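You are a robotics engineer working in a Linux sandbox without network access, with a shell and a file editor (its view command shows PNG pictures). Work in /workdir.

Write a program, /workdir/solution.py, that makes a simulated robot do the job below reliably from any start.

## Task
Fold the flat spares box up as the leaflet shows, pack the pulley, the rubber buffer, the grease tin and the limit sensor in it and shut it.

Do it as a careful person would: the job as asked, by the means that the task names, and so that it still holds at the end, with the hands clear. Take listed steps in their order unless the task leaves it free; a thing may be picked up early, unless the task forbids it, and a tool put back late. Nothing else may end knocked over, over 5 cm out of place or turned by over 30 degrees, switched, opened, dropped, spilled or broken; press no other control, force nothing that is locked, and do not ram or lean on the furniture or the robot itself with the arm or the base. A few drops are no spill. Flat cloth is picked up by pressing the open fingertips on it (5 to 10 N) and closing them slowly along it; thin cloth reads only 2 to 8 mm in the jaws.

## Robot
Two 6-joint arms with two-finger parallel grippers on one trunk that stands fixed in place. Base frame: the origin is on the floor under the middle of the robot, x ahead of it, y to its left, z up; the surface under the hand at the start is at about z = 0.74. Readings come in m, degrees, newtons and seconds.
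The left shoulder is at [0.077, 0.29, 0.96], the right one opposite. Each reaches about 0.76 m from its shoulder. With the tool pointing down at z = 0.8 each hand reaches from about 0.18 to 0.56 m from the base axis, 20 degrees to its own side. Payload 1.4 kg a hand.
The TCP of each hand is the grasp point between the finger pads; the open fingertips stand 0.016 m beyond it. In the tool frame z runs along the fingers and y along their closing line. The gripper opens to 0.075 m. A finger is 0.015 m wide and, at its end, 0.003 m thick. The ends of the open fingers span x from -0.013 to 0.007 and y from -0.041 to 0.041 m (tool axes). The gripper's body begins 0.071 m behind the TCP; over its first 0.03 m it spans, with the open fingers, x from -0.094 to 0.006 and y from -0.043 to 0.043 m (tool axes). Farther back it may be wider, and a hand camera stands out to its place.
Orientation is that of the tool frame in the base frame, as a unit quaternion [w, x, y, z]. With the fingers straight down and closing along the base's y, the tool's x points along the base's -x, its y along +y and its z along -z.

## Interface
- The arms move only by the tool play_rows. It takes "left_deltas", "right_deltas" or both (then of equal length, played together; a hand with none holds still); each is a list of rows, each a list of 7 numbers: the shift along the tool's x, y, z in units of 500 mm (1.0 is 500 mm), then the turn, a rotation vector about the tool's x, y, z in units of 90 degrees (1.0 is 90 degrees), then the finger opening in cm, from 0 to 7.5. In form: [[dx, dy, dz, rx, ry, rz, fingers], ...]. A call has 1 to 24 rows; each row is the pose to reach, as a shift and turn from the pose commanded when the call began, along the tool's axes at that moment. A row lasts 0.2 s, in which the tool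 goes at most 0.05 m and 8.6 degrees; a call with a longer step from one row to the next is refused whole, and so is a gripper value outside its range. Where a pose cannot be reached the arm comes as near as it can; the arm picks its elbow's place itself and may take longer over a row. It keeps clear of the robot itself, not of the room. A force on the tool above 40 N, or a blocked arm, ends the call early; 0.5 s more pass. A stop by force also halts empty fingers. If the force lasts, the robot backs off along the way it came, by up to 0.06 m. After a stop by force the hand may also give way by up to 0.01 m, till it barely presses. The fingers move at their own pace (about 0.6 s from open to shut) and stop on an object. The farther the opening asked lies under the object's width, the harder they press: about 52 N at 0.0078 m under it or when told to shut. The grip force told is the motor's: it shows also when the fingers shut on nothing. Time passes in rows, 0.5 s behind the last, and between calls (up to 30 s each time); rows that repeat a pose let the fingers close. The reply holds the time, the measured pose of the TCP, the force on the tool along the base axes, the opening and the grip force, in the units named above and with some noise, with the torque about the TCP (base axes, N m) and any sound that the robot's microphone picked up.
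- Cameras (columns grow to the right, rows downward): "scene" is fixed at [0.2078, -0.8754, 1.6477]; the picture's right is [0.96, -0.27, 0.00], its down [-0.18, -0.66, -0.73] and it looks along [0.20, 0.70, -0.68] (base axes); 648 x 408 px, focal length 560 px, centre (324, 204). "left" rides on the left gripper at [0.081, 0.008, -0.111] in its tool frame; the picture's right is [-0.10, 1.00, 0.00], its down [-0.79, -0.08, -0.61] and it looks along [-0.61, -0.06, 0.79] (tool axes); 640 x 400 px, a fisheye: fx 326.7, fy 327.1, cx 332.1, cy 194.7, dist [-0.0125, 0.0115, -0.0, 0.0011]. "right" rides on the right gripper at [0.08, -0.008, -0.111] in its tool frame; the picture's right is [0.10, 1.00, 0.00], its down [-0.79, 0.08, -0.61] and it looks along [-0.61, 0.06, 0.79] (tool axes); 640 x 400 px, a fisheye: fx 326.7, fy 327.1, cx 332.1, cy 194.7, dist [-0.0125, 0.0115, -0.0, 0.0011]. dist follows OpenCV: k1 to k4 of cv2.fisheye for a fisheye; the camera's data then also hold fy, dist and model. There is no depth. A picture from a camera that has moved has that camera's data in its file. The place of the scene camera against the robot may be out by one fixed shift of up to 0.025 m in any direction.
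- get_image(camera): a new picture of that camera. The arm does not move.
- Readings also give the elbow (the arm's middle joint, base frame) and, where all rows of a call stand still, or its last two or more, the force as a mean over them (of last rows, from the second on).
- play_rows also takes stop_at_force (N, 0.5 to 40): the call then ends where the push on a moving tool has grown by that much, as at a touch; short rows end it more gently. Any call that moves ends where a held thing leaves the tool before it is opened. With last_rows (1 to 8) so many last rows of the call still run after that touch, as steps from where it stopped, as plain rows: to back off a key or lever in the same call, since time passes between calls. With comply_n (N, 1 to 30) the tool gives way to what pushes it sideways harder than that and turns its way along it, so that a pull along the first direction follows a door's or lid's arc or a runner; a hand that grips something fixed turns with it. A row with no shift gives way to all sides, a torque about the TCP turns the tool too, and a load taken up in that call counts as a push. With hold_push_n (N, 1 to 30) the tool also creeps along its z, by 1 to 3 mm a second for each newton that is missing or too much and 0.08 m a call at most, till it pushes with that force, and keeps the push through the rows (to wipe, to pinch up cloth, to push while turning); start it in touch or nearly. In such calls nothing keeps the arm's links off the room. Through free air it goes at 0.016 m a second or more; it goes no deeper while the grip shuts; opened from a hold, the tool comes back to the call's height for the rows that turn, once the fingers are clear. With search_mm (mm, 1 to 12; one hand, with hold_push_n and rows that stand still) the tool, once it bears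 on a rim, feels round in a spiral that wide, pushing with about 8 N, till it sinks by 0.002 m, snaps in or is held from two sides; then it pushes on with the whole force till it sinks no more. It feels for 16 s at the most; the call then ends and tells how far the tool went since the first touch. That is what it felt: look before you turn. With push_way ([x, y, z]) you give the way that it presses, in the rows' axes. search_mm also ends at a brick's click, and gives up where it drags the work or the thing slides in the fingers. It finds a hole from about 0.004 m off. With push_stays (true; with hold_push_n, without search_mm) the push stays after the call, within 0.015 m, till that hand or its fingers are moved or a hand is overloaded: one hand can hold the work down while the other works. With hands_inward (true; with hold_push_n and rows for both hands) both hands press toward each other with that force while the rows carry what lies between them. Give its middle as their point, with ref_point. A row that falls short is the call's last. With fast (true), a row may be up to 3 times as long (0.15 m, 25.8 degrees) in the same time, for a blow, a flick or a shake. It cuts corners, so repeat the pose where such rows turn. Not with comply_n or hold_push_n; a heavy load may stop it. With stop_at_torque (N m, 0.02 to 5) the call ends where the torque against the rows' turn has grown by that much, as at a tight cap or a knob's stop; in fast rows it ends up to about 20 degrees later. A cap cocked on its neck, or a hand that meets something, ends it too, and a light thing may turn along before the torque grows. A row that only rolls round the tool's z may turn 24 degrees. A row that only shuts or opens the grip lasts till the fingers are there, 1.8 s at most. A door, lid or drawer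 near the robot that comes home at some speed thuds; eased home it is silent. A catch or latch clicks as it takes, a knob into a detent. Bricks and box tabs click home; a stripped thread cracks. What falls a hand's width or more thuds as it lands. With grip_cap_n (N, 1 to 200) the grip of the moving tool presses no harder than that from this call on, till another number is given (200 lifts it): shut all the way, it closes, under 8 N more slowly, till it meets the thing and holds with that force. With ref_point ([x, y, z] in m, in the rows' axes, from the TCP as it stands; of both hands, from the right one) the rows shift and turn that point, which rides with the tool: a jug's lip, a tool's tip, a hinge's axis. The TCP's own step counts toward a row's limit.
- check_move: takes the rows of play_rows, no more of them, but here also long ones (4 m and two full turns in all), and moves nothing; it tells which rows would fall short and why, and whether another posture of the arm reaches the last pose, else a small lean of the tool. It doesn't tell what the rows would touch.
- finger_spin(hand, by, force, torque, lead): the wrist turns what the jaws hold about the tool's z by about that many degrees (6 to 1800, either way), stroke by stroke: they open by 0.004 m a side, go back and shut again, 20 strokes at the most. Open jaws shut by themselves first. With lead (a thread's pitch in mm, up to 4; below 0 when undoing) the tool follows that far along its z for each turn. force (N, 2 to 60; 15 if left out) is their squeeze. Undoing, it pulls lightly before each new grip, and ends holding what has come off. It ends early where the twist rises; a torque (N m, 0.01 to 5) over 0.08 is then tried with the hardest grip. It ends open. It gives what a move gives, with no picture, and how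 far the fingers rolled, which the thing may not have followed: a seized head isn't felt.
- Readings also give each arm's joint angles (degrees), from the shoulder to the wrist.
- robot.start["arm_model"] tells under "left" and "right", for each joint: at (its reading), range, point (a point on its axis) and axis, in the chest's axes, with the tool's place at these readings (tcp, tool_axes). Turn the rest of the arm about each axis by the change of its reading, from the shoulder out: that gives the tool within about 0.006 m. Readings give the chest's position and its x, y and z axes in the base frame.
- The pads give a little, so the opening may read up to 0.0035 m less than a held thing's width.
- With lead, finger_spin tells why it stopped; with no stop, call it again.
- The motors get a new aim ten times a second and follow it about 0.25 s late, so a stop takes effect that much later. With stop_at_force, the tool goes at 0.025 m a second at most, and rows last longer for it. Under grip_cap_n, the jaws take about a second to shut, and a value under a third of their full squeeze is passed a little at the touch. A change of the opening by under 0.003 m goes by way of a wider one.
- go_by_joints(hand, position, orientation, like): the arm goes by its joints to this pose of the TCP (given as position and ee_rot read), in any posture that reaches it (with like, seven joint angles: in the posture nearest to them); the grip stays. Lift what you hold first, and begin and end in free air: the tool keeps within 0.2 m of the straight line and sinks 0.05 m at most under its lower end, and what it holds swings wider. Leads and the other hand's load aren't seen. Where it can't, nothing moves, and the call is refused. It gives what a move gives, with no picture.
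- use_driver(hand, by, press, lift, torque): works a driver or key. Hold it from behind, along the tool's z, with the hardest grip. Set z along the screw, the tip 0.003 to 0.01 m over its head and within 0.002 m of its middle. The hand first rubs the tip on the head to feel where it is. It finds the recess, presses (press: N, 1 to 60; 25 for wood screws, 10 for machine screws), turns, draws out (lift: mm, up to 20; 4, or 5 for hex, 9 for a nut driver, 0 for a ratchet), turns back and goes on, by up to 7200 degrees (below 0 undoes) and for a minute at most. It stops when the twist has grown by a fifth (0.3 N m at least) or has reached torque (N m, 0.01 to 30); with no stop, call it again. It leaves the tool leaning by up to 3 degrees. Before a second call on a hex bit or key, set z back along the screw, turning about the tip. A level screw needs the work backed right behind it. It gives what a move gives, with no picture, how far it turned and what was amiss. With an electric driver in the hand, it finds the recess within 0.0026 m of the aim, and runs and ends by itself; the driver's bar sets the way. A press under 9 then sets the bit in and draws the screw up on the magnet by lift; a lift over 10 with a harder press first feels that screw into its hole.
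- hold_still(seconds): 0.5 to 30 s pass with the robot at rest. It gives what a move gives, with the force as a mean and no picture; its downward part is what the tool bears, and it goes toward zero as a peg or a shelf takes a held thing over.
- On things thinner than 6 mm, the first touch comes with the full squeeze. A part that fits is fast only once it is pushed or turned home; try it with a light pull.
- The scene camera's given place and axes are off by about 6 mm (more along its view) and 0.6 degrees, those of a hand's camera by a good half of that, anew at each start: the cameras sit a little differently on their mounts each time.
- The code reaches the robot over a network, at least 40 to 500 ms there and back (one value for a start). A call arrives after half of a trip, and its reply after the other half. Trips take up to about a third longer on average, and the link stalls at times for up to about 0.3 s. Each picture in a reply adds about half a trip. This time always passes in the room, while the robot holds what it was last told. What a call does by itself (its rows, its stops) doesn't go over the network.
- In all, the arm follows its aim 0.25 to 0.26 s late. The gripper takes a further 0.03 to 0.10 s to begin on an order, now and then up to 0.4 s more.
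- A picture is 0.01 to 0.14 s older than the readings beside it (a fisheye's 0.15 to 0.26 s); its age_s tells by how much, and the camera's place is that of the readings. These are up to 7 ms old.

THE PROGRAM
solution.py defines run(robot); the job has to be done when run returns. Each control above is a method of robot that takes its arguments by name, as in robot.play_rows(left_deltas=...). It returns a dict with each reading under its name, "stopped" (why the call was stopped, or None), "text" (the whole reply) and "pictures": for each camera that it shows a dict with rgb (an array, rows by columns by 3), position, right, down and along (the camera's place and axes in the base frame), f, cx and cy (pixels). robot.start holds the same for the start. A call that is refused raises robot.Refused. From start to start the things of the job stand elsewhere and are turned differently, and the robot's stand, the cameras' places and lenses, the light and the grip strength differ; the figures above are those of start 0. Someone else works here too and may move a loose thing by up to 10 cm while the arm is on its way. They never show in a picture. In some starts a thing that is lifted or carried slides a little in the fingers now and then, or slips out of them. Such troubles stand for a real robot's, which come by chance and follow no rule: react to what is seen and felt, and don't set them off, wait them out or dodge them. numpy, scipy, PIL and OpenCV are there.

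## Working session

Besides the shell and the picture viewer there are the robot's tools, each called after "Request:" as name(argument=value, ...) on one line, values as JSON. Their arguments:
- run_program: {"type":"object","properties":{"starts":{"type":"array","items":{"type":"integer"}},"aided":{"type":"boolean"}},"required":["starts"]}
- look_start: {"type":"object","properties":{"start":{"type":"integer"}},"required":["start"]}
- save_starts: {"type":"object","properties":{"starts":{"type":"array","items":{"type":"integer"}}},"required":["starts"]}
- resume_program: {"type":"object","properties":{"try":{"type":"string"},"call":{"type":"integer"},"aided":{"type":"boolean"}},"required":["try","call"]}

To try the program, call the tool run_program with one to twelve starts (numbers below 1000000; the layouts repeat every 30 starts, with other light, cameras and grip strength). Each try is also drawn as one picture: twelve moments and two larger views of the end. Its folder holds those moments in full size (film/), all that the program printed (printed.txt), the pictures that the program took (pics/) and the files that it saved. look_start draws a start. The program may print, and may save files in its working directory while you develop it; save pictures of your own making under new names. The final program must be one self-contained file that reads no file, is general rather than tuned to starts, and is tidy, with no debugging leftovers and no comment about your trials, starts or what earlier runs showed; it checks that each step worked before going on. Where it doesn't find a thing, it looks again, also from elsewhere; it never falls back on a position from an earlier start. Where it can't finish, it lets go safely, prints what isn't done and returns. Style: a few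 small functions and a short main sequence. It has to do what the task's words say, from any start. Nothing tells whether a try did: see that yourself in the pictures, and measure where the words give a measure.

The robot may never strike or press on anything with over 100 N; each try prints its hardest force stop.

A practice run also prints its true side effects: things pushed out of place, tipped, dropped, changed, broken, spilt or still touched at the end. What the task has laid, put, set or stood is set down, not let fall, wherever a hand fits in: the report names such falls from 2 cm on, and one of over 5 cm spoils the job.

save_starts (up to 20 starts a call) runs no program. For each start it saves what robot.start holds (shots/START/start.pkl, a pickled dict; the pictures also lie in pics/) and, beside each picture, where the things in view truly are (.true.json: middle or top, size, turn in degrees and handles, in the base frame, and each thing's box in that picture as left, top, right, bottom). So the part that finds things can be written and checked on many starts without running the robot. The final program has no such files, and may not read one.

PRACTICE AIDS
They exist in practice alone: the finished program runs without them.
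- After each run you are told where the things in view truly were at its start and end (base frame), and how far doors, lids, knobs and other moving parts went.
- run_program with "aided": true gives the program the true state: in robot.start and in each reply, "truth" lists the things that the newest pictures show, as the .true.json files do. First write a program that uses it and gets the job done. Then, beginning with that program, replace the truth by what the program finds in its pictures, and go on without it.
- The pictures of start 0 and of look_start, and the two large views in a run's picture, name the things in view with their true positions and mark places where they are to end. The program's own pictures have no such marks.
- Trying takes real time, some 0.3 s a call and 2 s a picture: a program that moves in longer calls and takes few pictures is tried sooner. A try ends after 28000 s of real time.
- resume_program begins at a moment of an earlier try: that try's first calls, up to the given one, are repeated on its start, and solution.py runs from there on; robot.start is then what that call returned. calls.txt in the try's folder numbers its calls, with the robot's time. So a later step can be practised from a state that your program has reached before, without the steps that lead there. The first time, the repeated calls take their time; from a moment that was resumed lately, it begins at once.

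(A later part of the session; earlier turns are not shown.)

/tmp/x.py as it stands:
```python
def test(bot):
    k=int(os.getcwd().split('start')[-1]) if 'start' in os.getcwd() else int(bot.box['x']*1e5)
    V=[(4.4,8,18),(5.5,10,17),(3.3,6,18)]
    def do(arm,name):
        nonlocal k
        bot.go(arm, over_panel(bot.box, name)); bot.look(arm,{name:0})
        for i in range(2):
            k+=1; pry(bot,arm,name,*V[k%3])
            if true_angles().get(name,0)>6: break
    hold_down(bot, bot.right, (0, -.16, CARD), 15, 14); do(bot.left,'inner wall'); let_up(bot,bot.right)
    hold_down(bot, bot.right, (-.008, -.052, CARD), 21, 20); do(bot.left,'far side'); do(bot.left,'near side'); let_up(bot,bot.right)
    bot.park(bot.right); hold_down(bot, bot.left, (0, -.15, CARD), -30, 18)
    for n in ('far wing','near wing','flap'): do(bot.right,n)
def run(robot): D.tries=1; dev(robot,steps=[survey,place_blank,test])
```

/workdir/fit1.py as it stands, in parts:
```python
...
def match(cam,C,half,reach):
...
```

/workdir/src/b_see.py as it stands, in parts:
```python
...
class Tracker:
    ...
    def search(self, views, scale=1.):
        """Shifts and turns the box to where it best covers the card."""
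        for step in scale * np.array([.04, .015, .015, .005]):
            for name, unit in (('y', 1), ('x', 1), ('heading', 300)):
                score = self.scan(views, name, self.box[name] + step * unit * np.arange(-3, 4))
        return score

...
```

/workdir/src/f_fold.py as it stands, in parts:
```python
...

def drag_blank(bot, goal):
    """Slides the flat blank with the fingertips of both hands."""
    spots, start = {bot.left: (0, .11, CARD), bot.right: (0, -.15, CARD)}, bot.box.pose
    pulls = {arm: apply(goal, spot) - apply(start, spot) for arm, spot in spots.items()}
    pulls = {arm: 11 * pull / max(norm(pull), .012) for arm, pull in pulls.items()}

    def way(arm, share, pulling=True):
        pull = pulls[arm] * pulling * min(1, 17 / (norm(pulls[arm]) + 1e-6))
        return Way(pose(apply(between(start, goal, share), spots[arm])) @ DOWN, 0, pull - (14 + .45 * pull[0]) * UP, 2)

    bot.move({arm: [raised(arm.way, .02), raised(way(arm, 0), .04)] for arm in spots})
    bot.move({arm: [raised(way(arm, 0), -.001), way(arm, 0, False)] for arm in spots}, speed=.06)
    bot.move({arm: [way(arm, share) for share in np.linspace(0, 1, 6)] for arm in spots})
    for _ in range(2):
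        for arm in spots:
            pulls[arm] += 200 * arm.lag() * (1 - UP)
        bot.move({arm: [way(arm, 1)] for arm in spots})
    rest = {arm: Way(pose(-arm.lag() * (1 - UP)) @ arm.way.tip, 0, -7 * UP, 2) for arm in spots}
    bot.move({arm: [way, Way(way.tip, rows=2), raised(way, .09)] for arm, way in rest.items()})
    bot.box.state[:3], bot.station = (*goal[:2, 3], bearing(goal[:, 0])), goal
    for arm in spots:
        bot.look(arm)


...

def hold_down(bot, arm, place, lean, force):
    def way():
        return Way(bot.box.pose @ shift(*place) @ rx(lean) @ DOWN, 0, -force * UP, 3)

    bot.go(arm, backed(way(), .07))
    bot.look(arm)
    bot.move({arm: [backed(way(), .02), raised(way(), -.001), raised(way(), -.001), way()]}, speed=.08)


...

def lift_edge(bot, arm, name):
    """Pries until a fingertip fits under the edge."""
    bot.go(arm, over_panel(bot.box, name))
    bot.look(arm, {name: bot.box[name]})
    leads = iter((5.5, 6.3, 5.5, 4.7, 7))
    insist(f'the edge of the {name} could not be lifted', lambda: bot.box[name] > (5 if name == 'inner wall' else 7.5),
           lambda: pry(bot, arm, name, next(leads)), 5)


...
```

```bash
cd /workdir; cat > show.sh <<'E'
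#!/bin/bash
# show.sh RUN [grep -v pattern]: a short log; looks that went well and changed nothing are left out
for d in /workdir/runs/$(printf %03d $1)_start${3:-*}; do echo "== ${d##*/}"; python3 - "$d" "${2:-xxxx}" <<'P'
import sys,re
out=[]
for l in open(sys.argv[1]+'/out.txt'):
    l=l.rstrip()
    if re.search(sys.argv[2],l): continue
    m=re.match(r'(\d+) (\w+) ([lr]) (LOST )?([\d.]+) d\[(.*?)\] *(.*?) *(e\[.*?\])? *(slow.*)?$',l)
    if m:
        d=max(abs(int(x)) for x in m[6].split()); odd=m[4] or float(m[5])<.85 or d>6
        ang=[a for a in m[7].split()]
        if m[2] in('hold_down','lift_edge','drag_blank') and not odd and len(ang)<2: continue
        out.append(f"{m[1]} {m[2]}"+(f" {m[4] or ''}{m[5]} d[{m[6]}] {m[8] or ''}" if odd else '')+' '+' '.join(ang)); continue
    m=re.match(r'\d+ +pry .* excess (.*)',l)
    if m: out[-1]+=f' x{float(m[1]):.0f}'; continue
    if ' gauge ' in l: continue
    l=re.sub(r'hand out of reach, approached as far as the arm can: row \d+ \(row','reach',l)
    l=re.sub(r'the force on the tool passed its limit at (\d+) N.*',r'\1N',l); l=re.sub(r' +',' ',l).replace('the arm would meet','')
    out.append(l[:150]+('\n' if 'SAVE' in l else ''))
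print('; '.join(out).replace('\n; ','\n'))
P
tail -3 $d/printed.txt | cut -c1-200; done
E
./show.sh 59
```

```text
== 059_start10
12 == SAVE survey [349 136 13] cpu 5
15 ! drag_blank stopped in row 5 (right hand): 40N; 15 MISHAP a move was stopped; 19 ! resync left; 21 ! resync right; 30 recover True [0.99, 0.99, 0.99, 0.98, 0.98, 0.98] [0 -1 -1]; 33 ! drag_blank stopped in row 5 (right hand): 40N; 33 MISHAP a move was stopped; 33 UNFINISHED a move was stopped; 37 ! resync left; 39 ! resync right
== 059_start17
12 == SAVE survey [339 0 -17] cpu 5
19 drag_blank 0.98 d[-14 4 -1]  ; 31 pry inner=6(8) x6; 43 pry FS=9(11) x3; 52 sweep FS=79(80); 60 pry NS=2(0) x14; 66 pry NS=2(0) x10; 72 pry NS=3(1) x7; 78 pry NS=2(1) x15; 84 pry NS=11(10) x-4; 93 sweep NS=80(80) NFE=0(-10) NBE=-0(-10); 93 FIX near front ear; 93 FIX near back ear; 94 == SAVE fold_sides [359 31 -3] cpu 10
100 push_ear FS=80(80); 103 push_ear FS=76(76) FBE=70(77); 105 push_ear NS=82(80); 108 push_ear FBE=70(77) NS=75(75) NBE=70(66); 115 push_ear FS=76(76); 118 push_ear FS=77(76) FFE=75(74); 120 push_ear NS=76(75); 123 push_ear NS=73(73) NFE=70(70); 123 == SAVE fold_ears [359 31 -3] cpu 14
125 raise_front_wall inner=5(8); 129 raise_front_wall front=23(26) inner=23(23); 145 roll_inner_wall LOST 0.00 d[-0 0 -0] e[-3 11 -0] front=90(55) inner=90(38) FS=90(80) FFE=90(80) NS=90(80) NFE=90(80); 145 FIX front wall; 145 FIX inner wall; 145 FIX far side; 145 FIX far front ear; 145 FIX near side; 145 FIX near front ear; 145 MISHAP the box is not where it should be; 158 recover True [0.99, 0.98, 0.99, 0.98, 0.97, 0.95] front=47(52) NBE=68(55) [-2 2 1]; 174 roll_inner_wall LOST 0.02 d[-0 0 -0] e[-6 -4 0] front=90(89) inner=90(74) FS=90(89) FFE=90(90) NS=90(89) NFE=90(90); 174 FIX inner wall; 174 MISHAP the box is not where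 it should be; 174 UNFINISHED the box is not where it should be
== 059_start26
12 == SAVE survey [355 22 -11] cpu 5
19 drag_blank 0.99 d[-11 3 -1]  ; 31 pry inner=7(8) x5; 43 pry FS=11(12) x3; 52 sweep FS=81(80); 60 pry NS=2(0) x17; 66 pry NS=1(0) x11; 72 pry NS=1(0) x17; 78 pry NS=1(0) x18; 84 pry NS=1(0) x3; 84 MISHAP the edge of the near side could not be lifted; 97 recover True [0.99, 0.99, 0.98, 0.95, 0.95, 0.96] [-1 2 -0]; 108 pry NS=11(11) x4; 117 sweep NS=81(81) NFE=-0(-7) NBE=-0(-7); 118 == SAVE fold_sides [357 28 -2] cpu 17
124 push_ear FS=82(80) NFE=-0(-7); 127 push_ear FS=75(76) FBE=76(75) NFE=-0(-7) NBE=-0(-7); 129 push_ear NS=63(81) NFE=-1(-7) NBE=-1(-7); 129 FIX near side; 132 push_ear FS=71(76) NS=77(74) NFE=-2(-7) NBE=70(71); 139 push_ear FS=77(76); 142 push_ear FS=78(77) FFE=74(74); 144 push_ear NS=63(74); 144 FIX near side; 147 push_ear NS=75(74) NFE=68(72); 147 == SAVE fold_ears [357 29 -1] cpu 21
149 raise_front_wall inner=6(8); 153 raise_front_wall front=22(26) inner=25(23); 169 roll_inner_wall LOST 0.02 d[0 0 -0] e[-3 9 -0] front=90(59) inner=90(36) FS=90(81) FFE=90(82) NS=90(81) NFE=90(83); 169 FIX front wall; 169 FIX inner wall; 169 FIX far side; 169 MISHAP the box is not where it should be; 182 recover True [0.99, 0.98, 0.99, 0.96, 0.95, 0.96] front=46(51) NFE=89(80) NBE=69(57) [-2 3 0]; 194 ! roll_inner_wall stopped in row 12 (left hand): 50N; 194 MISHAP a move was stopped; 194 UNFINISHED a move was stopped; 198 ! resync left; 200 ! resync right
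== 059_start6
12 == SAVE survey [364 -6 -28] cpu 5
17 pick pulley right h23 lean10 w32.8 err [3 -5]; 20 carry pulley True; 27 drag_blank 0.99 d[-22 5 -2] e[0 4 0] ; 47 pry inner=6(7) x8; 59 pry FS=11(11) x5; 68 sweep FS=79(80); 76 pry NS=7(6) x5; 82 pry NS=15(14) x-2; 90 sweep NS=79(79); 91 == SAVE fold_sides [376 31 -0] cpu 10
97 push_ear FS=81(80); 100 push_ear FS=74(75) FBE=75(75); 102 push_ear NS=77(79); 105 push_ear NS=73(73) NBE=68(71); 112 push_ear FS=77(75); 115 push_ear FS=77(76) FFE=73(74); 117 push_ear NS=69(73); 120 push_ear NS=72(72) NFE=68(72); 120 == SAVE fold_ears [376 29 -0] cpu 13
122 raise_front_wall inner=5(7); 126 raise_front_wall front=25(27) inner=22(22); 142 roll_inner_wall LOST 0.00 d[0 0 -0]  front=90(89) inner=90(73) FS=90(87) FFE=90(90) NS=90(87) NFE=90(90); 142 FIX inner wall; 142 MISHAP the box is not where it should be; 155 recover True [0.98, 0.77, 0.93, 0.83, 0.9, 0.82] front=43(52) inner=61(44) FFE=90(80) NFE=90(79) NBE=69(49) [0 5 0]; 171 roll_inner_wall LOST 0.14 d[-0 0 0] e[-7 58 3] front=90(18) inner=90(41) FS=90(80) FFE=90(73) NS=90(79) NFE=90(72); 171 FIX front wall; 171 FIX inner wall; 171 FIX far side; 171 FIX far front ear; 171 FIX near side; 171 FIX near front ear; 171 MISHAP the box is not where it should be; 171 UNFINISHED the box is not where it should be
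```

```bash
cd /workdir && grep "^1[3-5] drag_blank" runs/059_start10/det.txt | cut -c1-175; grep "^1[3-8] drag_blank" runs/059_start6/det.txt runs/059_start26/det.txt -h | cut -c1-175; awk '$1>=55 && $1<=84' runs/059_start26/det.txt | cut -c1-80;  awk '$1>=125 && $1<=145' runs/059_start17/det.txt | grep -v FIX| cut -c1-175; awk '$1>=127 && $1<=142' runs/059_start6/det.txt | grep -v FIX| cut -c1-175
```

```text
13 drag_blank | L [0 111 42] lag[-0 -1 1] w0.0 F[1 -1 2] want[0 0 0] | R [-1 -152 42] lag[1 2 0] w0.0 F[-9 -4 2] want[0 0 0]
14 drag_blank | L [-2 112 1] lag[4 -2 1] w0.0 F[-3 0 11] want[0 0 14] | R [-2 -152 2] lag[3 2 -1] w0.0 F[5 2 17] want[0 0 14]
13 drag_blank | L [-0 111 43] lag[0 -1 -0] w0.0 F[-4 1 2] want[0 0 0] | R [-1 -151 42] lag[1 1 0] w0.0 F[-2 -3 3] want[0 0 0]
14 drag_blank | L [-2 111 2] lag[4 -1 -1] w0.0 F[-0 0 12] want[0 0 14] | R [-1 -154 1] lag[2 3 -0] w0.0 F[1 1 12] want[0 0 14]
15 drag_blank | L [-22 115 0] lag[-11 3 2] w0.0 F[10 -1 16] want[11 -2 9] | R [25 -147 1] lag[9 11 -1] w0.0 F[-12 -4 15] want[-10 -4 19]
16 drag_blank | L [-26 116 0] lag[-9 2 3] w0.0 F[7 -2 17] want[13 -3 9] | R [30 -144 2] lag[5 10 -2] w0.0 F[-3 1 16] want[-12 -7 20]
17 drag_blank | L [-27 117 0] lag[-10 2 3] w0.0 F[11 -2 16] want[15 -3 8] | R [30 -143 2] lag[6 11 -2] w0.0 F[-8 -5 13] want[-13 -9 20]
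18 drag_blank | L [-14 114 91] lag[-1 -1 2] w0.0 F[1 -1 -3] want[0 0 0] | R [19 -152 92] lag[-1 2 1] w0.0 F[-1 1 -4] want[0 0 0]
55 pry | L [-93 46 19] lag[3 -2 1] w75.1 F[-3 2 3] want[0 0 0] | r [-11 -60 -1] 
56 pry | L [-91 50 2] lag[10 -5 2] w74.8 F[1 -1 26] want[-2 0 17] | R [-12 -59 -
57 pry | L [-94 49 2] lag[13 -4 2] w64.4 F[-2 -0 26] want[-2 0 17] | r [-12 -59 
58 pry | L [-78 50 11] lag[-2 -6 4] w33.6 F[-4 0 8] want[0 0 14] | R [-12 -59 -1
59 pry | L [-98 78 41] lag[2 -0 0] w60.3 F[5 -2 -2] want[0 0 0] | r [-12 -59 -1]
60 pry l 0.99 d[0 2 -0] NS=2(0)  
60    pry near side lead 5.5 () excess 17.2
61 pry | L [-92 44 20] lag[2 0 0] w75.1 F[-3 3 2] want[0 0 0] | r [-11 -57 -1] l
62 pry | L [-92 49 3] lag[10 -4 2] w74.8 F[1 -0 25] want[-2 0 17] | R [-11 -57 -
63 pry | L [-97 49 2] lag[15 -4 3] w58.0 F[-6 0 24] want[-2 0 17] | r [-11 -57 -
64 pry | L [-80 50 11] lag[-2 -6 4] w27.3 F[-0 -0 8] want[0 0 14] | R [-11 -57 -
65 pry | L [-98 79 41] lag[1 -1 -0] w60.0 F[4 -3 -2] want[0 0 0] | r [-11 -57 -1
66 pry l 0.97 d[1 -1 0] NS=1(0)  
66    pry near side lead 6.3 () excess 10.8
67 pry | L [-92 45 19] lag[1 -1 1] w75.1 F[-3 3 2] want[0 0 0] | r [-10 -58 -1] 
68 pry | L [-90 49 2] lag[9 -4 2] w74.8 F[0 -1 27] want[-2 0 17] | R [-11 -57 -2
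69 pry | L [-94 48 2] lag[13 -3 2] w64.1 F[-4 2 26] want[-2 0 17] | r [-11 -57 -
70 pry | L [-73 49 9] lag[-7 -5 7] w18.0 F[-1 -1 6] want[0 0 14] | R [-10 -58 -1
71 pry | L [-98 79 40] lag[1 -1 1] w59.7 F[4 -2 -2] want[0 0 0] | r [-10 -58 -1]
72 pry l 0.98 d[0 1 -0] NS=1(0)  
72    pry near side lead 5.5 () excess 16.9
73 pry | L [-92 45 19] lag[2 -1 1] w75.1 F[-4 4 2] want[0 0 0] | r [-10 -57 -1] 
74 pry | L [-88 49 2] lag[7 -4 1] w74.8 F[-1 1 25] want[-2 0 17] | R [-12 -57 -2
75 pry | L [-91 49 2] lag[9 -4 2] w65.0 F[-3 0 27] want[-2 0 17] | r [-12 -57 -2
76 pry | L [-75 50 12] lag[-4 -6 4] w36.0 F[-3 -1 9] want[0 0 14] | R [-11 -57 -
77 pry | L [-97 78 41] lag[0 -0 0] w59.7 F[3 -0 -2] want[0 0 0] | r [-11 -57 -1]
78 pry l 0.97 d[-1 0 -0] NS=1(0)  
78    pry near side lead 4.7 () excess 17.8
79 pry | L [-94 46 19] lag[3 -2 2] w74.5 F[-3 4 2] want[0 0 0] | r [-11 -57 -1] 
80 pry | L [-90 48 4] lag[8 -2 2] w74.5 F[-1 2 26] want[-2 0 17] | R [-12 -57 -2
81 pry | L [-97 48 2] lag[16 -3 3] w49.9 F[-3 -0 24] want[-2 0 17] | r [-13 -57 
82 pry | L [-82 49 9] lag[-4 -5 5] w22.6 F[-2 1 6] want[0 0 14] | R [-11 -57 -1]
83 pry | L [-98 79 41] lag[1 -1 0] w60.3 F[4 -3 -1] want[0 0 0] | r [-11 -57 -1]
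84 pry l 0.98 d[1 -1 0] NS=1(0)  
84    pry near side lead 7.0 () excess 2.7
84 MISHAP the edge of the near side could not be lifted
125 raise_front_wall l 0.98 d[0 2 1] inner=5(8)  
126 raise_front_wall | L [-1 156 6] lag[1 2 -0] w24.9 F[1 4 2] want[0 4 1] | R [-6 -31 1] lag[2 2 -1] w0.0 F[0 -1 20] want[0 -3 18]
127 raise_front_wall | L [-2 62 64] lag[3 -4 0] w24.9 F[-6 5 5] want[-0 1 2] | R [-7 -31 0] lag[2 1 -1] w0.0 F[2 -1 20] want[0 -1 18]
128 raise_front_wall | L [0 148 100] lag[-0 1 1] w24.6 F[-1 -1 -2] want[0 0 0] | R [-6 -31 0] lag[2 1 -1] w0.0 F[-1 -2 20] want[0 0 18]
129 raise_front_wall l 0.89 d[-3 -0 -0] front=23(26) inner=23(23)  
130 roll_inner_wall | L [1 194 74] lag[-1 1 0] w60.2 F[1 1 2] want[0 0 0] | r [-7 -31 0] lag[2 1 -1] w0.0 F[-2 -2 21] want[0 0 18]
131 roll_inner_wall | L [-2 84 63] lag[2 -1 1] w54.9 F[-6 3 3] want[0 1 2] | R [-7 -31 0] lag[1 2 -1] w0.0 F[-3 -2 19] want[-0 -1 18]
132 roll_inner_wall | L [-1 58 51] lag[1 5 -2] w45.4 F[-2 -0 8] want[-0 1 6] | R [-7 -31 0] lag[1 1 -0] w0.0 F[-2 -2 21] want[0 -0 18]
133 let_up | l [-1 57 50] lag[2 6 -1] w45.6 F[-5 1 8] want[-0 1 6] | R [-1 -42 70] lag[-4 -3 0] w0.0 F[2 3 -2] want[0 0 0]
134 pinch_side | l [-1 58 49] lag[1 5 -0] w45.4 F[-4 0 7] want[-0 1 6] | R [77 -50 76] lag[0 -0 -1] w45.1 F[-6 -3 2] want[0 0 0]
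135 pinch_side | l [-1 58 49] lag[1 5 -0] w45.4 F[-4 0 6] want[-0 1 6] | R [77 -49 23] lag[0 -1 -1] w45.1 F[-1 0 2] want[0 0 0]
136 pinch_side | l [-1 59 49] lag[1 4 0] w45.4 F[-4 1 6] want[-0 1 6] | R [72 -49 22] lag[-0 -1 0] w6.7 F[7 4 -2] want[0 0 0]
137 roll_inner_wall | l [-0 59 49] lag[1 3 0] w45.4 F[-2 -0 6] want[-0 1 6] | R [74 -49 76] lag[0 -1 -1] w40.6 F[5 5 -2] want[0 0 0]
138 pinch_side | l [-0 60 49] lag[1 3 0] w45.4 F[-3 0 6] want[-0 1 6] | R [-78 -51 74] lag[0 1 1] w45.4 F[4 5 -2] want[0 0 0]
139 pinch_side | l [0 60 49] lag[0 3 0] w45.4 F[-2 0 5] want[-0 1 6] | R [-77 -51 22] lag[-0 1 0] w45.4 F[-0 1 5] want[0 0 0]
140 pinch_side | l [1 62 47] lag[-1 1 2] w45.1 F[-2 0 5] want[-0 1 6] | R [-73 -51 22] lag[2 1 0] w11.2 F[-3 -3 2] want[0 0 0]
141 roll_inner_wall | L [-1 61 3] lag[1 0 -0] w35.8 F[-1 2 6] want[0 0 0] | r [-73 -51 22] lag[2 1 0] w2.5 F[-1 -1 0] want[0 0 0]
142 roll_inner_wall | L [0 70 4] lag[-0 3 -1] w34.4 F[6 -4 -1] want[0 0 0] | r [-73 -51 22] lag[2 1 0] w2.5 F[-0 0 0] want[0 0 0]
143 roll_inner_wall | L [1 63 79] lag[-1 -1 1] w34.2 F[3 -1 -4] want[0 0 0] | R [-74 -48 74] lag[-0 -2 1] w40.3 F[1 1 -4] want[0 0 0]
144 roll_inner_wall | l [0 64 79] lag[-0 -1 1] w33.9 F[2 -0 -3] want[0 0 0] | R [-23 -271 119] lag[-1 0 1] w40.3 F[-5 -1 -1] want[0 0 0]
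145 roll_inner_wall l LOST 0.00 d[-0 0 -0] front=90(55) inner=90(38) FS=90(80) FFE=90(80) NS=90(80) NFE=90(80) e[-3 11 -0] slow2.0
145 MISHAP the box is not where it should be
127 roll_inner_wall | L [0 194 76] lag[-0 -0 -0] w60.0 F[-2 -0 2] want[0 0 0] | r [-5 -35 -0] lag[1 1 -1] w0.0 F[-1 -1 21] want[0 0 18]
128 roll_inner_wall | L [-2 85 63] lag[2 -1 1] w54.8 F[-7 4 3] want[0 1 2] | R [-5 -34 0] lag[2 1 -1] w0.0 F[-2 -2 20] want[-0 -1 18]
129 roll_inner_wall | L [-1 57 51] lag[1 5 -2] w45.2 F[-5 1 7] want[0 1 6] | R [-5 -35 -0] lag[1 1 -1] w0.0 F[2 0 21] want[-0 -0 18]
130 let_up | l [-1 57 50] lag[1 6 -1] w44.9 F[-6 2 6] want[0 1 6] | R [1 -46 69] lag[-4 -2 1] w0.0 F[0 1 -3] want[0 0 0]
131 pinch_side | l [-0 58 50] lag[1 5 -1] w44.9 F[-3 -0 5] want[0 1 6] | R [77 -50 76] lag[0 0 -1] w44.9 F[-8 -5 1] want[0 0 0]
132 pinch_side | l [-0 58 50] lag[1 5 -1] w44.9 F[-3 1 6] want[0 1 6] | R [77 -50 23] lag[0 0 -1] w44.9 F[-1 1 2] want[0 0 0]
133 pinch_side | l [1 59 50] lag[-0 4 -0] w44.9 F[-2 0 5] want[0 1 6] | R [71 -49 23] lag[1 -1 -1] w2.6 F[5 3 -2] want[0 0 0]
134 roll_inner_wall | l [0 59 49] lag[-0 4 -0] w44.9 F[-1 0 5] want[0 1 6] | R [75 -50 75] lag[-1 -0 0] w40.3 F[0 0 -4] want[0 0 0]
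135 pinch_side | l [0 59 49] lag[-0 4 0] w44.9 F[-1 -0 5] want[0 1 6] | R [-79 -51 76] lag[1 1 -1] w44.1 F[5 5 -1] want[0 0 0]
136 pinch_side | l [0 59 49] lag[-0 4 0] w44.9 F[-1 -1 4] want[0 1 6] | R [-78 -50 22] lag[0 0 -0] w44.1 F[1 -0 4] want[0 0 0]
137 pinch_side | l [1 61 48] lag[-1 1 1] w44.9 F[-2 -0 5] want[0 1 6] | R [-72 -51 22] lag[1 1 -0] w10.4 F[-3 -1 2] want[0 0 0]
138 roll_inner_wall | L [-2 60 8] lag[2 0 -5] w34.8 F[0 1 9] want[0 0 0] | r [-71 -50 22] lag[-0 0 -0] w2.3 F[-4 -3 1] want[0 0 0]
139 roll_inner_wall | L [1 70 3] lag[-1 3 -0] w20.9 F[5 -5 -2] want[0 0 0] | r [-70 -48 23] lag[-1 -2 -1] w2.3 F[-3 -1 1] want[0 0 0]
140 roll_inner_wall | L [0 65 81] lag[-0 -2 -1] w33.3 F[1 1 0] want[0 0 0] | R [-74 -50 76] lag[-0 -0 -1] w40.0 F[3 2 -3] want[0 0 0]
141 roll_inner_wall | l [-0 64 81] lag[0 -1 -1] w30.7 F[-1 1 0] want[0 0 0] | R [-53 -272 120] lag[-0 1 -0] w40.0 F[-6 -1 -1] want[0 0 0]
142 roll_inner_wall l LOST 0.00 d[0 0 -0] front=90(89) inner=90(73) FS=90(87) FFE=90(90) NS=90(87) NFE=90(90)  slow1.8
142 MISHAP the box is not where it should be
```

```bash
cd /workdir && ls && wc -l src/*.py && cat mk.sh show.sh && cat /tmp/x.py
```

```text
__pycache__
cal.pkl
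cal0.npy
coll.py
core.py
cpl.py
dev.py
ed.py
exp.py
fake.py
fit0.py
fit1.py
fit2.py
fit3.py
fit4.py
fit5.py
fit6.py
geo.py
items.py
lay.py
lib.py
mk.sh
mont.py
mounts.pkl
off.py
old
pics
runs
seq.py
sh2.sh
shots
show.sh
solution.py
src
start0
stiff.py
t1.py
t2.py
t3.py
t4.py
t5.py
tips0.py
tips1.py
util.py
v
views.pkl
views2.pkl
  303 src/a_base.py
  239 src/b_see.py
   93 src/c_parts.py
  142 src/d_work.py
   95 src/e_carry.py
  347 src/f_fold.py
  137 src/g_shut.py
   24 src/zcoll.py
  128 src/zdev.py
 1508 total
#!/bin/bash
# mk.sh 'python lines for run'  (no argument: the final program)
cd /workdir
if [ -z "$1" ]; then cat src/[a-g]_*.py > solution.py; else cat src/[a-g]_*.py src/zcoll.py src/zdev.py > solution.py; echo "$1" >> solution.py; fi
python3 -m py_compile solution.py
#!/bin/bash
# show.sh RUN [grep -v pattern]: a short log; looks that went well and changed nothing are left out
for d in /workdir/runs/$(printf %03d $1)_start${3:-*}; do echo "== ${d##*/}"; python3 - "$d" "${2:-xxxx}" <<'P'
import sys,re
out=[]
for l in open(sys.argv[1]+'/out.txt'):
    l=l.rstrip()
    if re.search(sys.argv[2],l): continue
    m=re.match(r'(\d+) (\w+) ([lr]) (LOST )?([\d.]+) d\[(.*?)\] *(.*?) *(e\[.*?\])? *(slow.*)?$',l)
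    if m:
        d=max(abs(int(x)) for x in m[6].split()); odd=m[4] or float(m[5])<.85 or d>6
        ang=[a for a in m[7].split()]
        if m[2] in('hold_down','lift_edge','drag_blank') and not odd and len(ang)<2: continue
        out.append(f"{m[1]} {m[2]}"+(f" {m[4] or ''}{m[5]} d[{m[6]}] {m[8] or ''}" if odd else '')+' '+' '.join(ang)); continue
    m=re.match(r'\d+ +pry .* excess (.*)',l)
    if m: out[-1]+=f' x{float(m[1]):.0f}'; continue
    if ' gauge ' in l: continue
    l=re.sub(r'hand out of reach, approached as far as the arm can: row \d+ \(row','reach',l)
    l=re.sub(r'the force on the tool passed its limit at (\d+) N.*',r'\1N',l); l=re.sub(r' +',' ',l).replace('the arm would meet','')
    out.append(l[:150]+('\n' if 'SAVE' in l else ''))
print('; '.join(out).replace('\n; ','\n'))
P
tail -3 $d/printed.txt | cut -c1-200; done
def drag2(bot, goal, method):
    spots, start = {bot.left: (0, .11, CARD), bot.right: (0, -.15, CARD)}, bot.box.pose
    ways={}
    for arm,spot in spots.items():
        d=apply(goal, spot) - apply(start, spot); ways[arm]=d/max(norm(d),.012)
    lean,N,over={1:(6,12,.008),2:(0,8,.012)}[method]
    def way(arm, share, press=0, rows=1):
        u=ways[arm]; T=pose(apply(between(start, goal, share), spots[arm])+share*over*u, rotation(np.cross(UP,u)*np.radians(lean))) @ DOWN
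        return Way(T, 0, -press*UP, rows)
    bot.move({arm: [raised(arm.way, .02), raised(way(arm, 0), .04)] for arm in spots})
    bot.move({arm: [raised(way(arm, 0), -.001), way(arm, 0, N,2)] for arm in spots}, speed=.06,settle=0)
    kw=dict(hold_push_n=5) if method==2 else {}
    n=max(3,int(max(norm(apply(goal,s)-apply(start,s)) for s in spots.values())/.015))
    bot.move({arm: [way(arm, share,N) for share in np.linspace(0, 1, n+1)[1:]] for arm in spots},**kw)
    bot.move({arm: [way(arm,1,-2,8),raised(way(arm,1),.09)] for arm in spots})
    if method==2:
        for arm in spots: arm.in_step=False; bot.hover(arm,[arm.way])
    bot.box.state[:3], bot.station = (*goal[:2, 3], bearing(goal[:, 0])), goal
    try:
        for arm in spots: bot.look(arm)
    except Mishap: start_over(bot)
    P('RES',method,*[f"{(apply(goal,s)-apply(start,s))[:2]*1000}->{(apply(bot.box.pose,s)-apply(goal,s))[:2]*1000}" for s in spots.values()])
def drags(bot):
    for x,y,h in ((.37,.08,10),(.33,-.02,-10),(.38,.0,15),(.34,.06,-20),(.35,.03,0),(.365,.03,0),(.345,.03,0),(.345,-.05,0)):
        try: drag2(bot,shift(x,y,TABLE)@rz(h),1 if '26' in os.getcwd()[-3:] else 2)
        except (Mishap,bot.robot.Refused) as e: P('RES mishap',e); start_over(bot)
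def trace(bot):
    hold_down(bot, bot.right, (-.008, -.052, CARD), 21, 20)
    arm=bot.left; name='near side'; box=bot.box
    bot.go(arm, over_panel(bot.box, name)); bot.look(arm,{name:0})
    fold, length = FOLDS[name], PANELS[name].length
    frame, opening, corner = fold_frame(box, name), .075, .005 * abs(sin(fold.roll))
    def way(gap, inward, down, z=0):
        return Way(outer_finger(box, name, length + gap, corner - CARD / 2+z, 5.5, opening), opening, frame[:3, :3] @ (0, -inward, -down), 1)
    for w in [way(.009,0,0,z) for z in (.015,.004,.002,.001,0,-.001,-.002)]+[way(.009,0,0,.004),way(.008,0,0,.001),way(.005,1,.3,.0007),way(.003,2,.6,.0003),way(0,3,1),way(0,3,2),way(0,3,6),way(0,2,11),way(0,2,17)]:
        bot.move({arm:[w]},speed=.06,settle=2)
        T=inv(box.pose)@arm.tip(); P('TR outer',apply(T,(0,.0375,0))*1e4,apply(T,(0,-.0375,0))*1e4,'F',np.array(D.reply['left_mean force']))
def run(robot): D.tries=1; dev(robot,steps=[survey,drags] if os.getcwd()[-2:] in('26','18') else [survey,place_blank,trace])
```

```bash
cd /workdir && cat src/a_base.py
```

```text
"""Folds the flat spares box as its leaflet shows, packs the four parts in it and shuts it.

The hand cameras follow the outline of a hinged model of the box. The same fit calibrates the arms, whose
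readings are some degrees off. Lengths are in metres, forces in newtons and the card's angles in degrees.
"""
import re
from collections import namedtuple

import cv2
import numpy as np
from numpy.linalg import inv, norm
from scipy.spatial.transform import Rotation


class Mishap(Exception):
    """Something went otherwise than planned."""


# ---------------------------------------------------------------- geometry

def pose(place=(0, 0, 0), axes=np.eye(3)):
    T = np.eye(4)
    T[:3, :3], T[:3, 3] = axes, place
    return T


def shift(x=0., y=0., z=0.):
    return pose((x, y, z))


def rotation(vector):
    return cv2.Rodrigues(np.array(vector, float))[0]


def rotvec(axes):
    return Rotation.from_matrix(axes).as_rotvec()


def rx(degrees):
    return pose(axes=rotation([np.radians(degrees), 0, 0]))


def ry(degrees):
    return pose(axes=rotation([0, np.radians(degrees), 0]))


def rz(degrees):
    return pose(axes=rotation([0, 0, np.radians(degrees)]))


def cos(degrees):
    return np.cos(np.radians(degrees))


def sin(degrees):
    return np.sin(np.radians(degrees))


def bearing(vector):
    return np.degrees(np.arctan2(vector[1], vector[0]))


def twist(six):
    return pose(six[:3], rotation(six[3:]))


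def apply(T, points):
    return np.asarray(points, float) @ T[:3, :3].T + T[:3, 3]


def between(A, B, share):
    turn = rotvec(A[:3, :3].T @ B[:3, :3])
    return pose(A[:3, 3] + share * (B[:3, 3] - A[:3, 3]), A[:3, :3] @ rotation(share * turn))


def steps(A, B, length, degrees):
    """How many steps of at most this length and turn lead from one pose to another."""
    turn = np.degrees(norm(rotvec(A[:3, :3].T @ B[:3, :3])))
    return max(1, int(np.ceil(max(norm(A[:3, 3] - B[:3, 3]) / length, turn / degrees))))


TABLE = .74
UP = np.array([0, 0, 1.])
DOWN = np.diag([-1., 1, -1, 1])     # fingers down, closing along y, camera toward the robot
TIP = shift(z=.016)


# ---------------------------------------------------------------- the arms

JOINTS = [0, 1, 3, 4, 5, 6]                             # those of the seven readings that move
STIFFNESS = np.array([250, 300, 300, 40, 12, 10.])      # of the joints' control, N m / rad
FLEX = np.array([0, .0006, .0005, .011, .014, 0])       # that the motors don't read, rad / N m
FRICTION = np.radians([.06, .2, .1, .38, .6, .65])      # by how much each joint trails its command
CAMERAS = {'left': twist([.0805, .0079, -.1119, -.4966, -.5482, 1.6015]),
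           'right': twist([.0804, -.0079, -.1114, -.5338, -.4839, 1.4151])}

# An arm's errors: joint offsets, place of its foot, seat of its camera, flex, and what is left near the last posture.
OFFSET, FOOT, SEAT, SAG, LOCAL = (slice(i, i + 6) for i in range(0, 30, 6))
ARM_DOUBT = np.r_[[.04] * 6, [.006] * 3, [.01] * 3, .002, .002, .004, [.003] * 3,
                  1e-4, .001, .001, .008, .012, .012, [.003] * 6]

# Where the fingertips are to be, their opening, the force they are to exert, and the least number of rows to take.
Way = namedtuple('Way', 'tip grip force rows', defaults=(0., np.zeros(3), 1))


class Arm:
    """The kinematics of one arm, and what it was last told."""

    def __init__(self, name, start, errors):
        model, chest = start['arm_model'][name], np.array([0, 0, start['chest position'][2]])
        self.name, self.side, self.errors = name, 1 if name == 'left' else -1, errors
        self.zero, self.limits = np.radians(model['at'])[JOINTS], np.radians(model['range'])[JOINTS]
        self.points, self.axes = np.array(model['point'])[JOINTS] + chest, np.array(model['axis'])[JOINTS]
        self.axes /= norm(self.axes, axis=1)[:, None]
        self.tool = pose(model['tcp'] + chest, Rotation.from_matrix(np.transpose(model['tool_axes'])).as_matrix())
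        self.limits[2, 0] = np.radians(16)      # the elbow stays short of straight
        self.errors[SAG] = FLEX
        self.read(start)
        self.commanded, self.in_step, self.slack = self.reading, True, np.zeros(6)
        self.way = Way(self.tip(), self.width)

    def read(self, reply):
        w, x, y, z = reply[self.name + '_ee_rot']
        self.reading = pose(reply[self.name + '_position'], Rotation.from_quat([x, y, z, w]).as_matrix())
        self.q = self.solve(self.reading, np.radians(reply[self.name + '_joint angles'])[JOINTS])[0]
        self.width = reply[self.name + '_grip_width']

    def chain(self, q):
        """The tool's pose, and each joint's axis with a point on it."""
        T, points, axes = np.eye(4), np.zeros((6, 3)), np.zeros((6, 3))
        for i, (point, axis) in enumerate(zip(self.points, self.axes)):
            points[i], axes[i] = apply(T, point), T[:3, :3] @ axis
            turn = rotation(axis * (q[i] - self.zero[i]))
            T = T @ pose(point - turn @ point, turn)
        return T @ self.tool, axes, points

    def solve(self, goal, q):
        """The joint angles for a pose of the tool, and by how much they miss it."""
        for _ in range(60):
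            T, axes, points = self.chain(q)
            miss = np.r_[goal[:3, 3] - T[:3, 3], .2 * rotvec(goal[:3, :3] @ T[:3, :3].T)]
            if norm(miss) < 2e-5:
                break
            J = np.c_[np.cross(axes, T[:3, 3] - points), .2 * axes]
            step = np.linalg.solve(J @ J.T + (2e-5 + .1 * norm(miss)) * np.eye(6), J @ miss)
            q, before = np.clip(q + step * min(1, .4 / abs(step).max()), *self.limits.T), q
            if norm(q - before) < 1e-4:
                break
        return q, norm(miss)

    def posture(self, tip, q):
        return self.solve(inv(self.foot()) @ tip @ inv(TIP), q)

    def reaches(self, tip):
        return self.posture(tip, self.zero)[1] < .001

    def weight(self, q):
        """The torques of gravity at the joints."""
        T, axes, p = self.chain(q)
        centres = np.array([p[0], (p[1] + p[2]) / 2, (p[2] + p[3]) / 2, (p[3] + p[4]) / 2, p[5], apply(T, [-.04, 0, -.09])])
        masses = np.array([0, 1.47, .98, .47, .4, .7])
        levers = np.cumsum((masses[:, None] * centres)[::-1], 0)[::-1] - np.cumsum(masses[::-1])[::-1, None] * p
        return (axes * np.cross(levers, -9.81 * UP)).sum(1)

    def foot(self):
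        return pose(self.points[0]) @ twist(self.errors[FOOT]) @ pose(-self.points[0])

    def unread(self, weight):
        return self.errors[OFFSET] + self.errors[LOCAL] + self.errors[SAG] * weight

    def hand(self, q, weight):
        """Where the unloaded tool truly is at these readings."""
        return self.foot() @ self.chain(q + self.unread(weight))[0]

    def tip(self):
        return self.hand(self.q, self.weight(self.q)) @ TIP

    def lag(self):
        """How far the fingertips trail their way point, with the flex under the force that they exert."""
        T, axes, points = self.chain(self.q)
        levers = np.cross(axes, (T @ TIP)[:3, 3] - points)
        return (self.way.tip - self.tip())[:3, 3] + (FLEX * (levers @ self.way.force)) @ levers

    def command(self, tip, force, before):
        """The pose to command so that the fingertips get to their place and push with this force."""
        q = self.posture(tip, before)[0]
        self.slack = np.clip(self.slack + 4 * (q - before), -FRICTION, FRICTION)
        T, axes, points = self.chain(q)
        torque = np.cross(axes, (T @ TIP)[:3, 3] - points) @ force
        aim = q + self.slack + torque * (1 / STIFFNESS + FLEX) - self.unread(self.weight(q))
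        return self.chain(np.clip(aim, *(self.limits + [.02, -.02]).T))[0], q

    def rows(self, ways, speed):
        """The way points as one pose to command and one finger opening for each row."""
        rows, before = [], self.commanded
        q = self.posture(self.way.tip, self.q)[0]
        for way in ways:
            last, self.way = self.way, way
            count = max(way.rows, steps(last.tip, way.tip, speed * .2, 8))
            for s in np.arange(1, count + 1) / count:
                T, q = self.command(between(last.tip, way.tip, s), (1 - s) * last.force + s * way.force, q)
                parts = steps(before, T, .048, 8.4)
                rows += [(between(before, T, (k + 1) / parts), (1 - s) * last.grip + s * way.grip) for k in range(parts)]
                before = T
        return rows

    def delta(self, T, grip):
        step = inv(self.commanded) @ T
        return np.r_[step[:3, 3] / .5, rotvec(step[:3, :3]) / (np.pi / 2), np.clip(grip * 100, 0, 7.5)].tolist()


# ---------------------------------------------------------------- the box

CARD = .0026

# In the blank's frame: y points to the front wall, x to the side far from the robot. Heading is the way from the
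# crease to the free edge. The outline is that of the far half, or of the far one of a pair.
Panel = namedtuple('Panel', 'parent crease heading length outline')
PANELS = {
    'base': Panel(None, (0, 0), 0, 0, [(.0715, .0765), (.0715, -.0765)]),
    'front wall': Panel('base', (0, .0765), 90, .0471, [(.0728, .1236), (.0728, .0765)]),
    'wall top': Panel('front wall', (0, .1236), 90, .0069, [(.068, .1305), (.068, .1236)]),
    'inner wall': Panel('wall top', (0, .1305), 90, .0458, [(.021, .1763), (.022, .1792), (.055, .1792), (.056, .1763),
                                                           (.067, .1763), (.067, .1305)]),
    'back wall': Panel('base', (0, -.0765), -90, .0471, [(.0728, -.0765), (.0728, -.1236)]),
    'lid': Panel('back wall', (0, -.1236), -90, .143, [(.0675, -.1236), (.0675, -.2666)]),
    'flap': Panel('lid', (0, -.2666), -90, .0385, [(.0624, -.2666), (.0514, -.3051)]),
    'far side': Panel('base', (.0715, 0), 0, .0472, [(.0715, .0732), (.1187, .0732), (.1187, -.0732), (.0715, -.0732)]),
    'far front ear': Panel('far side', (.0955, .0732), 90, .0606, [(.0745, .0732), (.0745, .1338), (.1063, .1338),
                                                                  (.1169, .115), (.1169, .0732)]),
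    'far back ear': Panel('far side', (.0955, -.0732), -90, .0545, [(.074, -.0732), (.074, -.1277), (.1065, -.1277),
                                                                   (.1168, -.108), (.1168, -.0732)]),
    'far wing': Panel('lid', (.067, -.1953), 0, .0392, [(.067, -.128), (.0753, -.1302), (.0875, -.1416), (.099, -.1574),
                                                       (.1062, -.1735), (.1062, -.245), (.067, -.26)]),
}


def complete(panels):
    """Adds the near halves and the near ones of each pair."""
    for name, panel in list(panels.items()):
        mirror = [(-x, y) for x, y in panel.outline]
        if name.startswith('far'):
            panels[name.replace('far', 'near')] = Panel(panel.parent.replace('far', 'near'), (-panel.crease[0], panel.crease[1]),
                                                        180 - panel.heading, panel.length, mirror)
        else:
            panels[name] = panel._replace(outline=panel.outline + mirror[::-1])


def sample_outlines():
    """Points some 4 mm apart round each panel: the panel's number, the point and the direction of its edge."""
    samples = []
    for number, panel in enumerate(PANELS.values()):
        corners = np.c_[panel.outline, np.zeros(len(panel.outline))]
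        for a, b in zip(corners, np.roll(corners, -1, 0)):
            count = round(norm(b - a) / .004)
            samples += [(number, a + (b - a) * (k + .5) / count, (b - a) / norm(b - a)) for k in range(count) if count > 1]
    return map(np.array, zip(*samples))


complete(PANELS)
OWNERS, POINTS, TANGENTS = sample_outlines()
FACES = np.stack([POINTS, POINTS + CARD * UP])
# For each crease, a frame with x along it, y along the unfolded panel and z the way that it folds.
CREASES = {name: shift(*panel.crease, CARD / 2) @ rz(panel.heading - 90) for name, panel in PANELS.items()}
# The state of the box. The two creases of the narrow wall top are taken to bend alike.
STATE = ['x', 'y', 'heading'] + [name for name in PANELS if name not in ('base', 'wall top')]


class Box:
    """Where the box lies and how far each crease is folded."""

    def __init__(self, state):
        self.state = state

    def __getitem__(self, name):
        return self.state[STATE.index('inner wall' if name == 'wall top' else name)]

    def __setitem__(self, name, value):
        self.state[STATE.index(name)] = value

    @property
    def pose(self):
        return shift(self['x'], self['y'], TABLE) @ rz(self['heading'])

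    def lies_at(self, place, within):
        off = inv(place) @ self.pose
        return norm(off[:2, 3]) < within and abs(bearing(off[:, 0])) < 400 * within

    def motions(self, changed=()):
        """For each panel, the motion from the blank's frame to where it is, or would be with some angles changed."""
        motions = {'base': self.pose}
        for name, panel in list(PANELS.items())[1:]:
            angle = changed[name] if name in changed else self[name]
            motions[name] = motions[panel.parent] @ CREASES[name] @ rx(angle) @ inv(CREASES[name])
        return motions

    def crease(self, name, changed=()):
        return self.motions(changed)[PANELS[name].parent] @ CREASES[name]

    def place(self, points, owners=OWNERS):
        """Where these points of the blank are now."""
        motions = np.array(list(self.motions().values()))[owners]
        return np.einsum('nij,...nj->...ni', motions[:, :3, :3], points) + motions[:, :3, 3]
```

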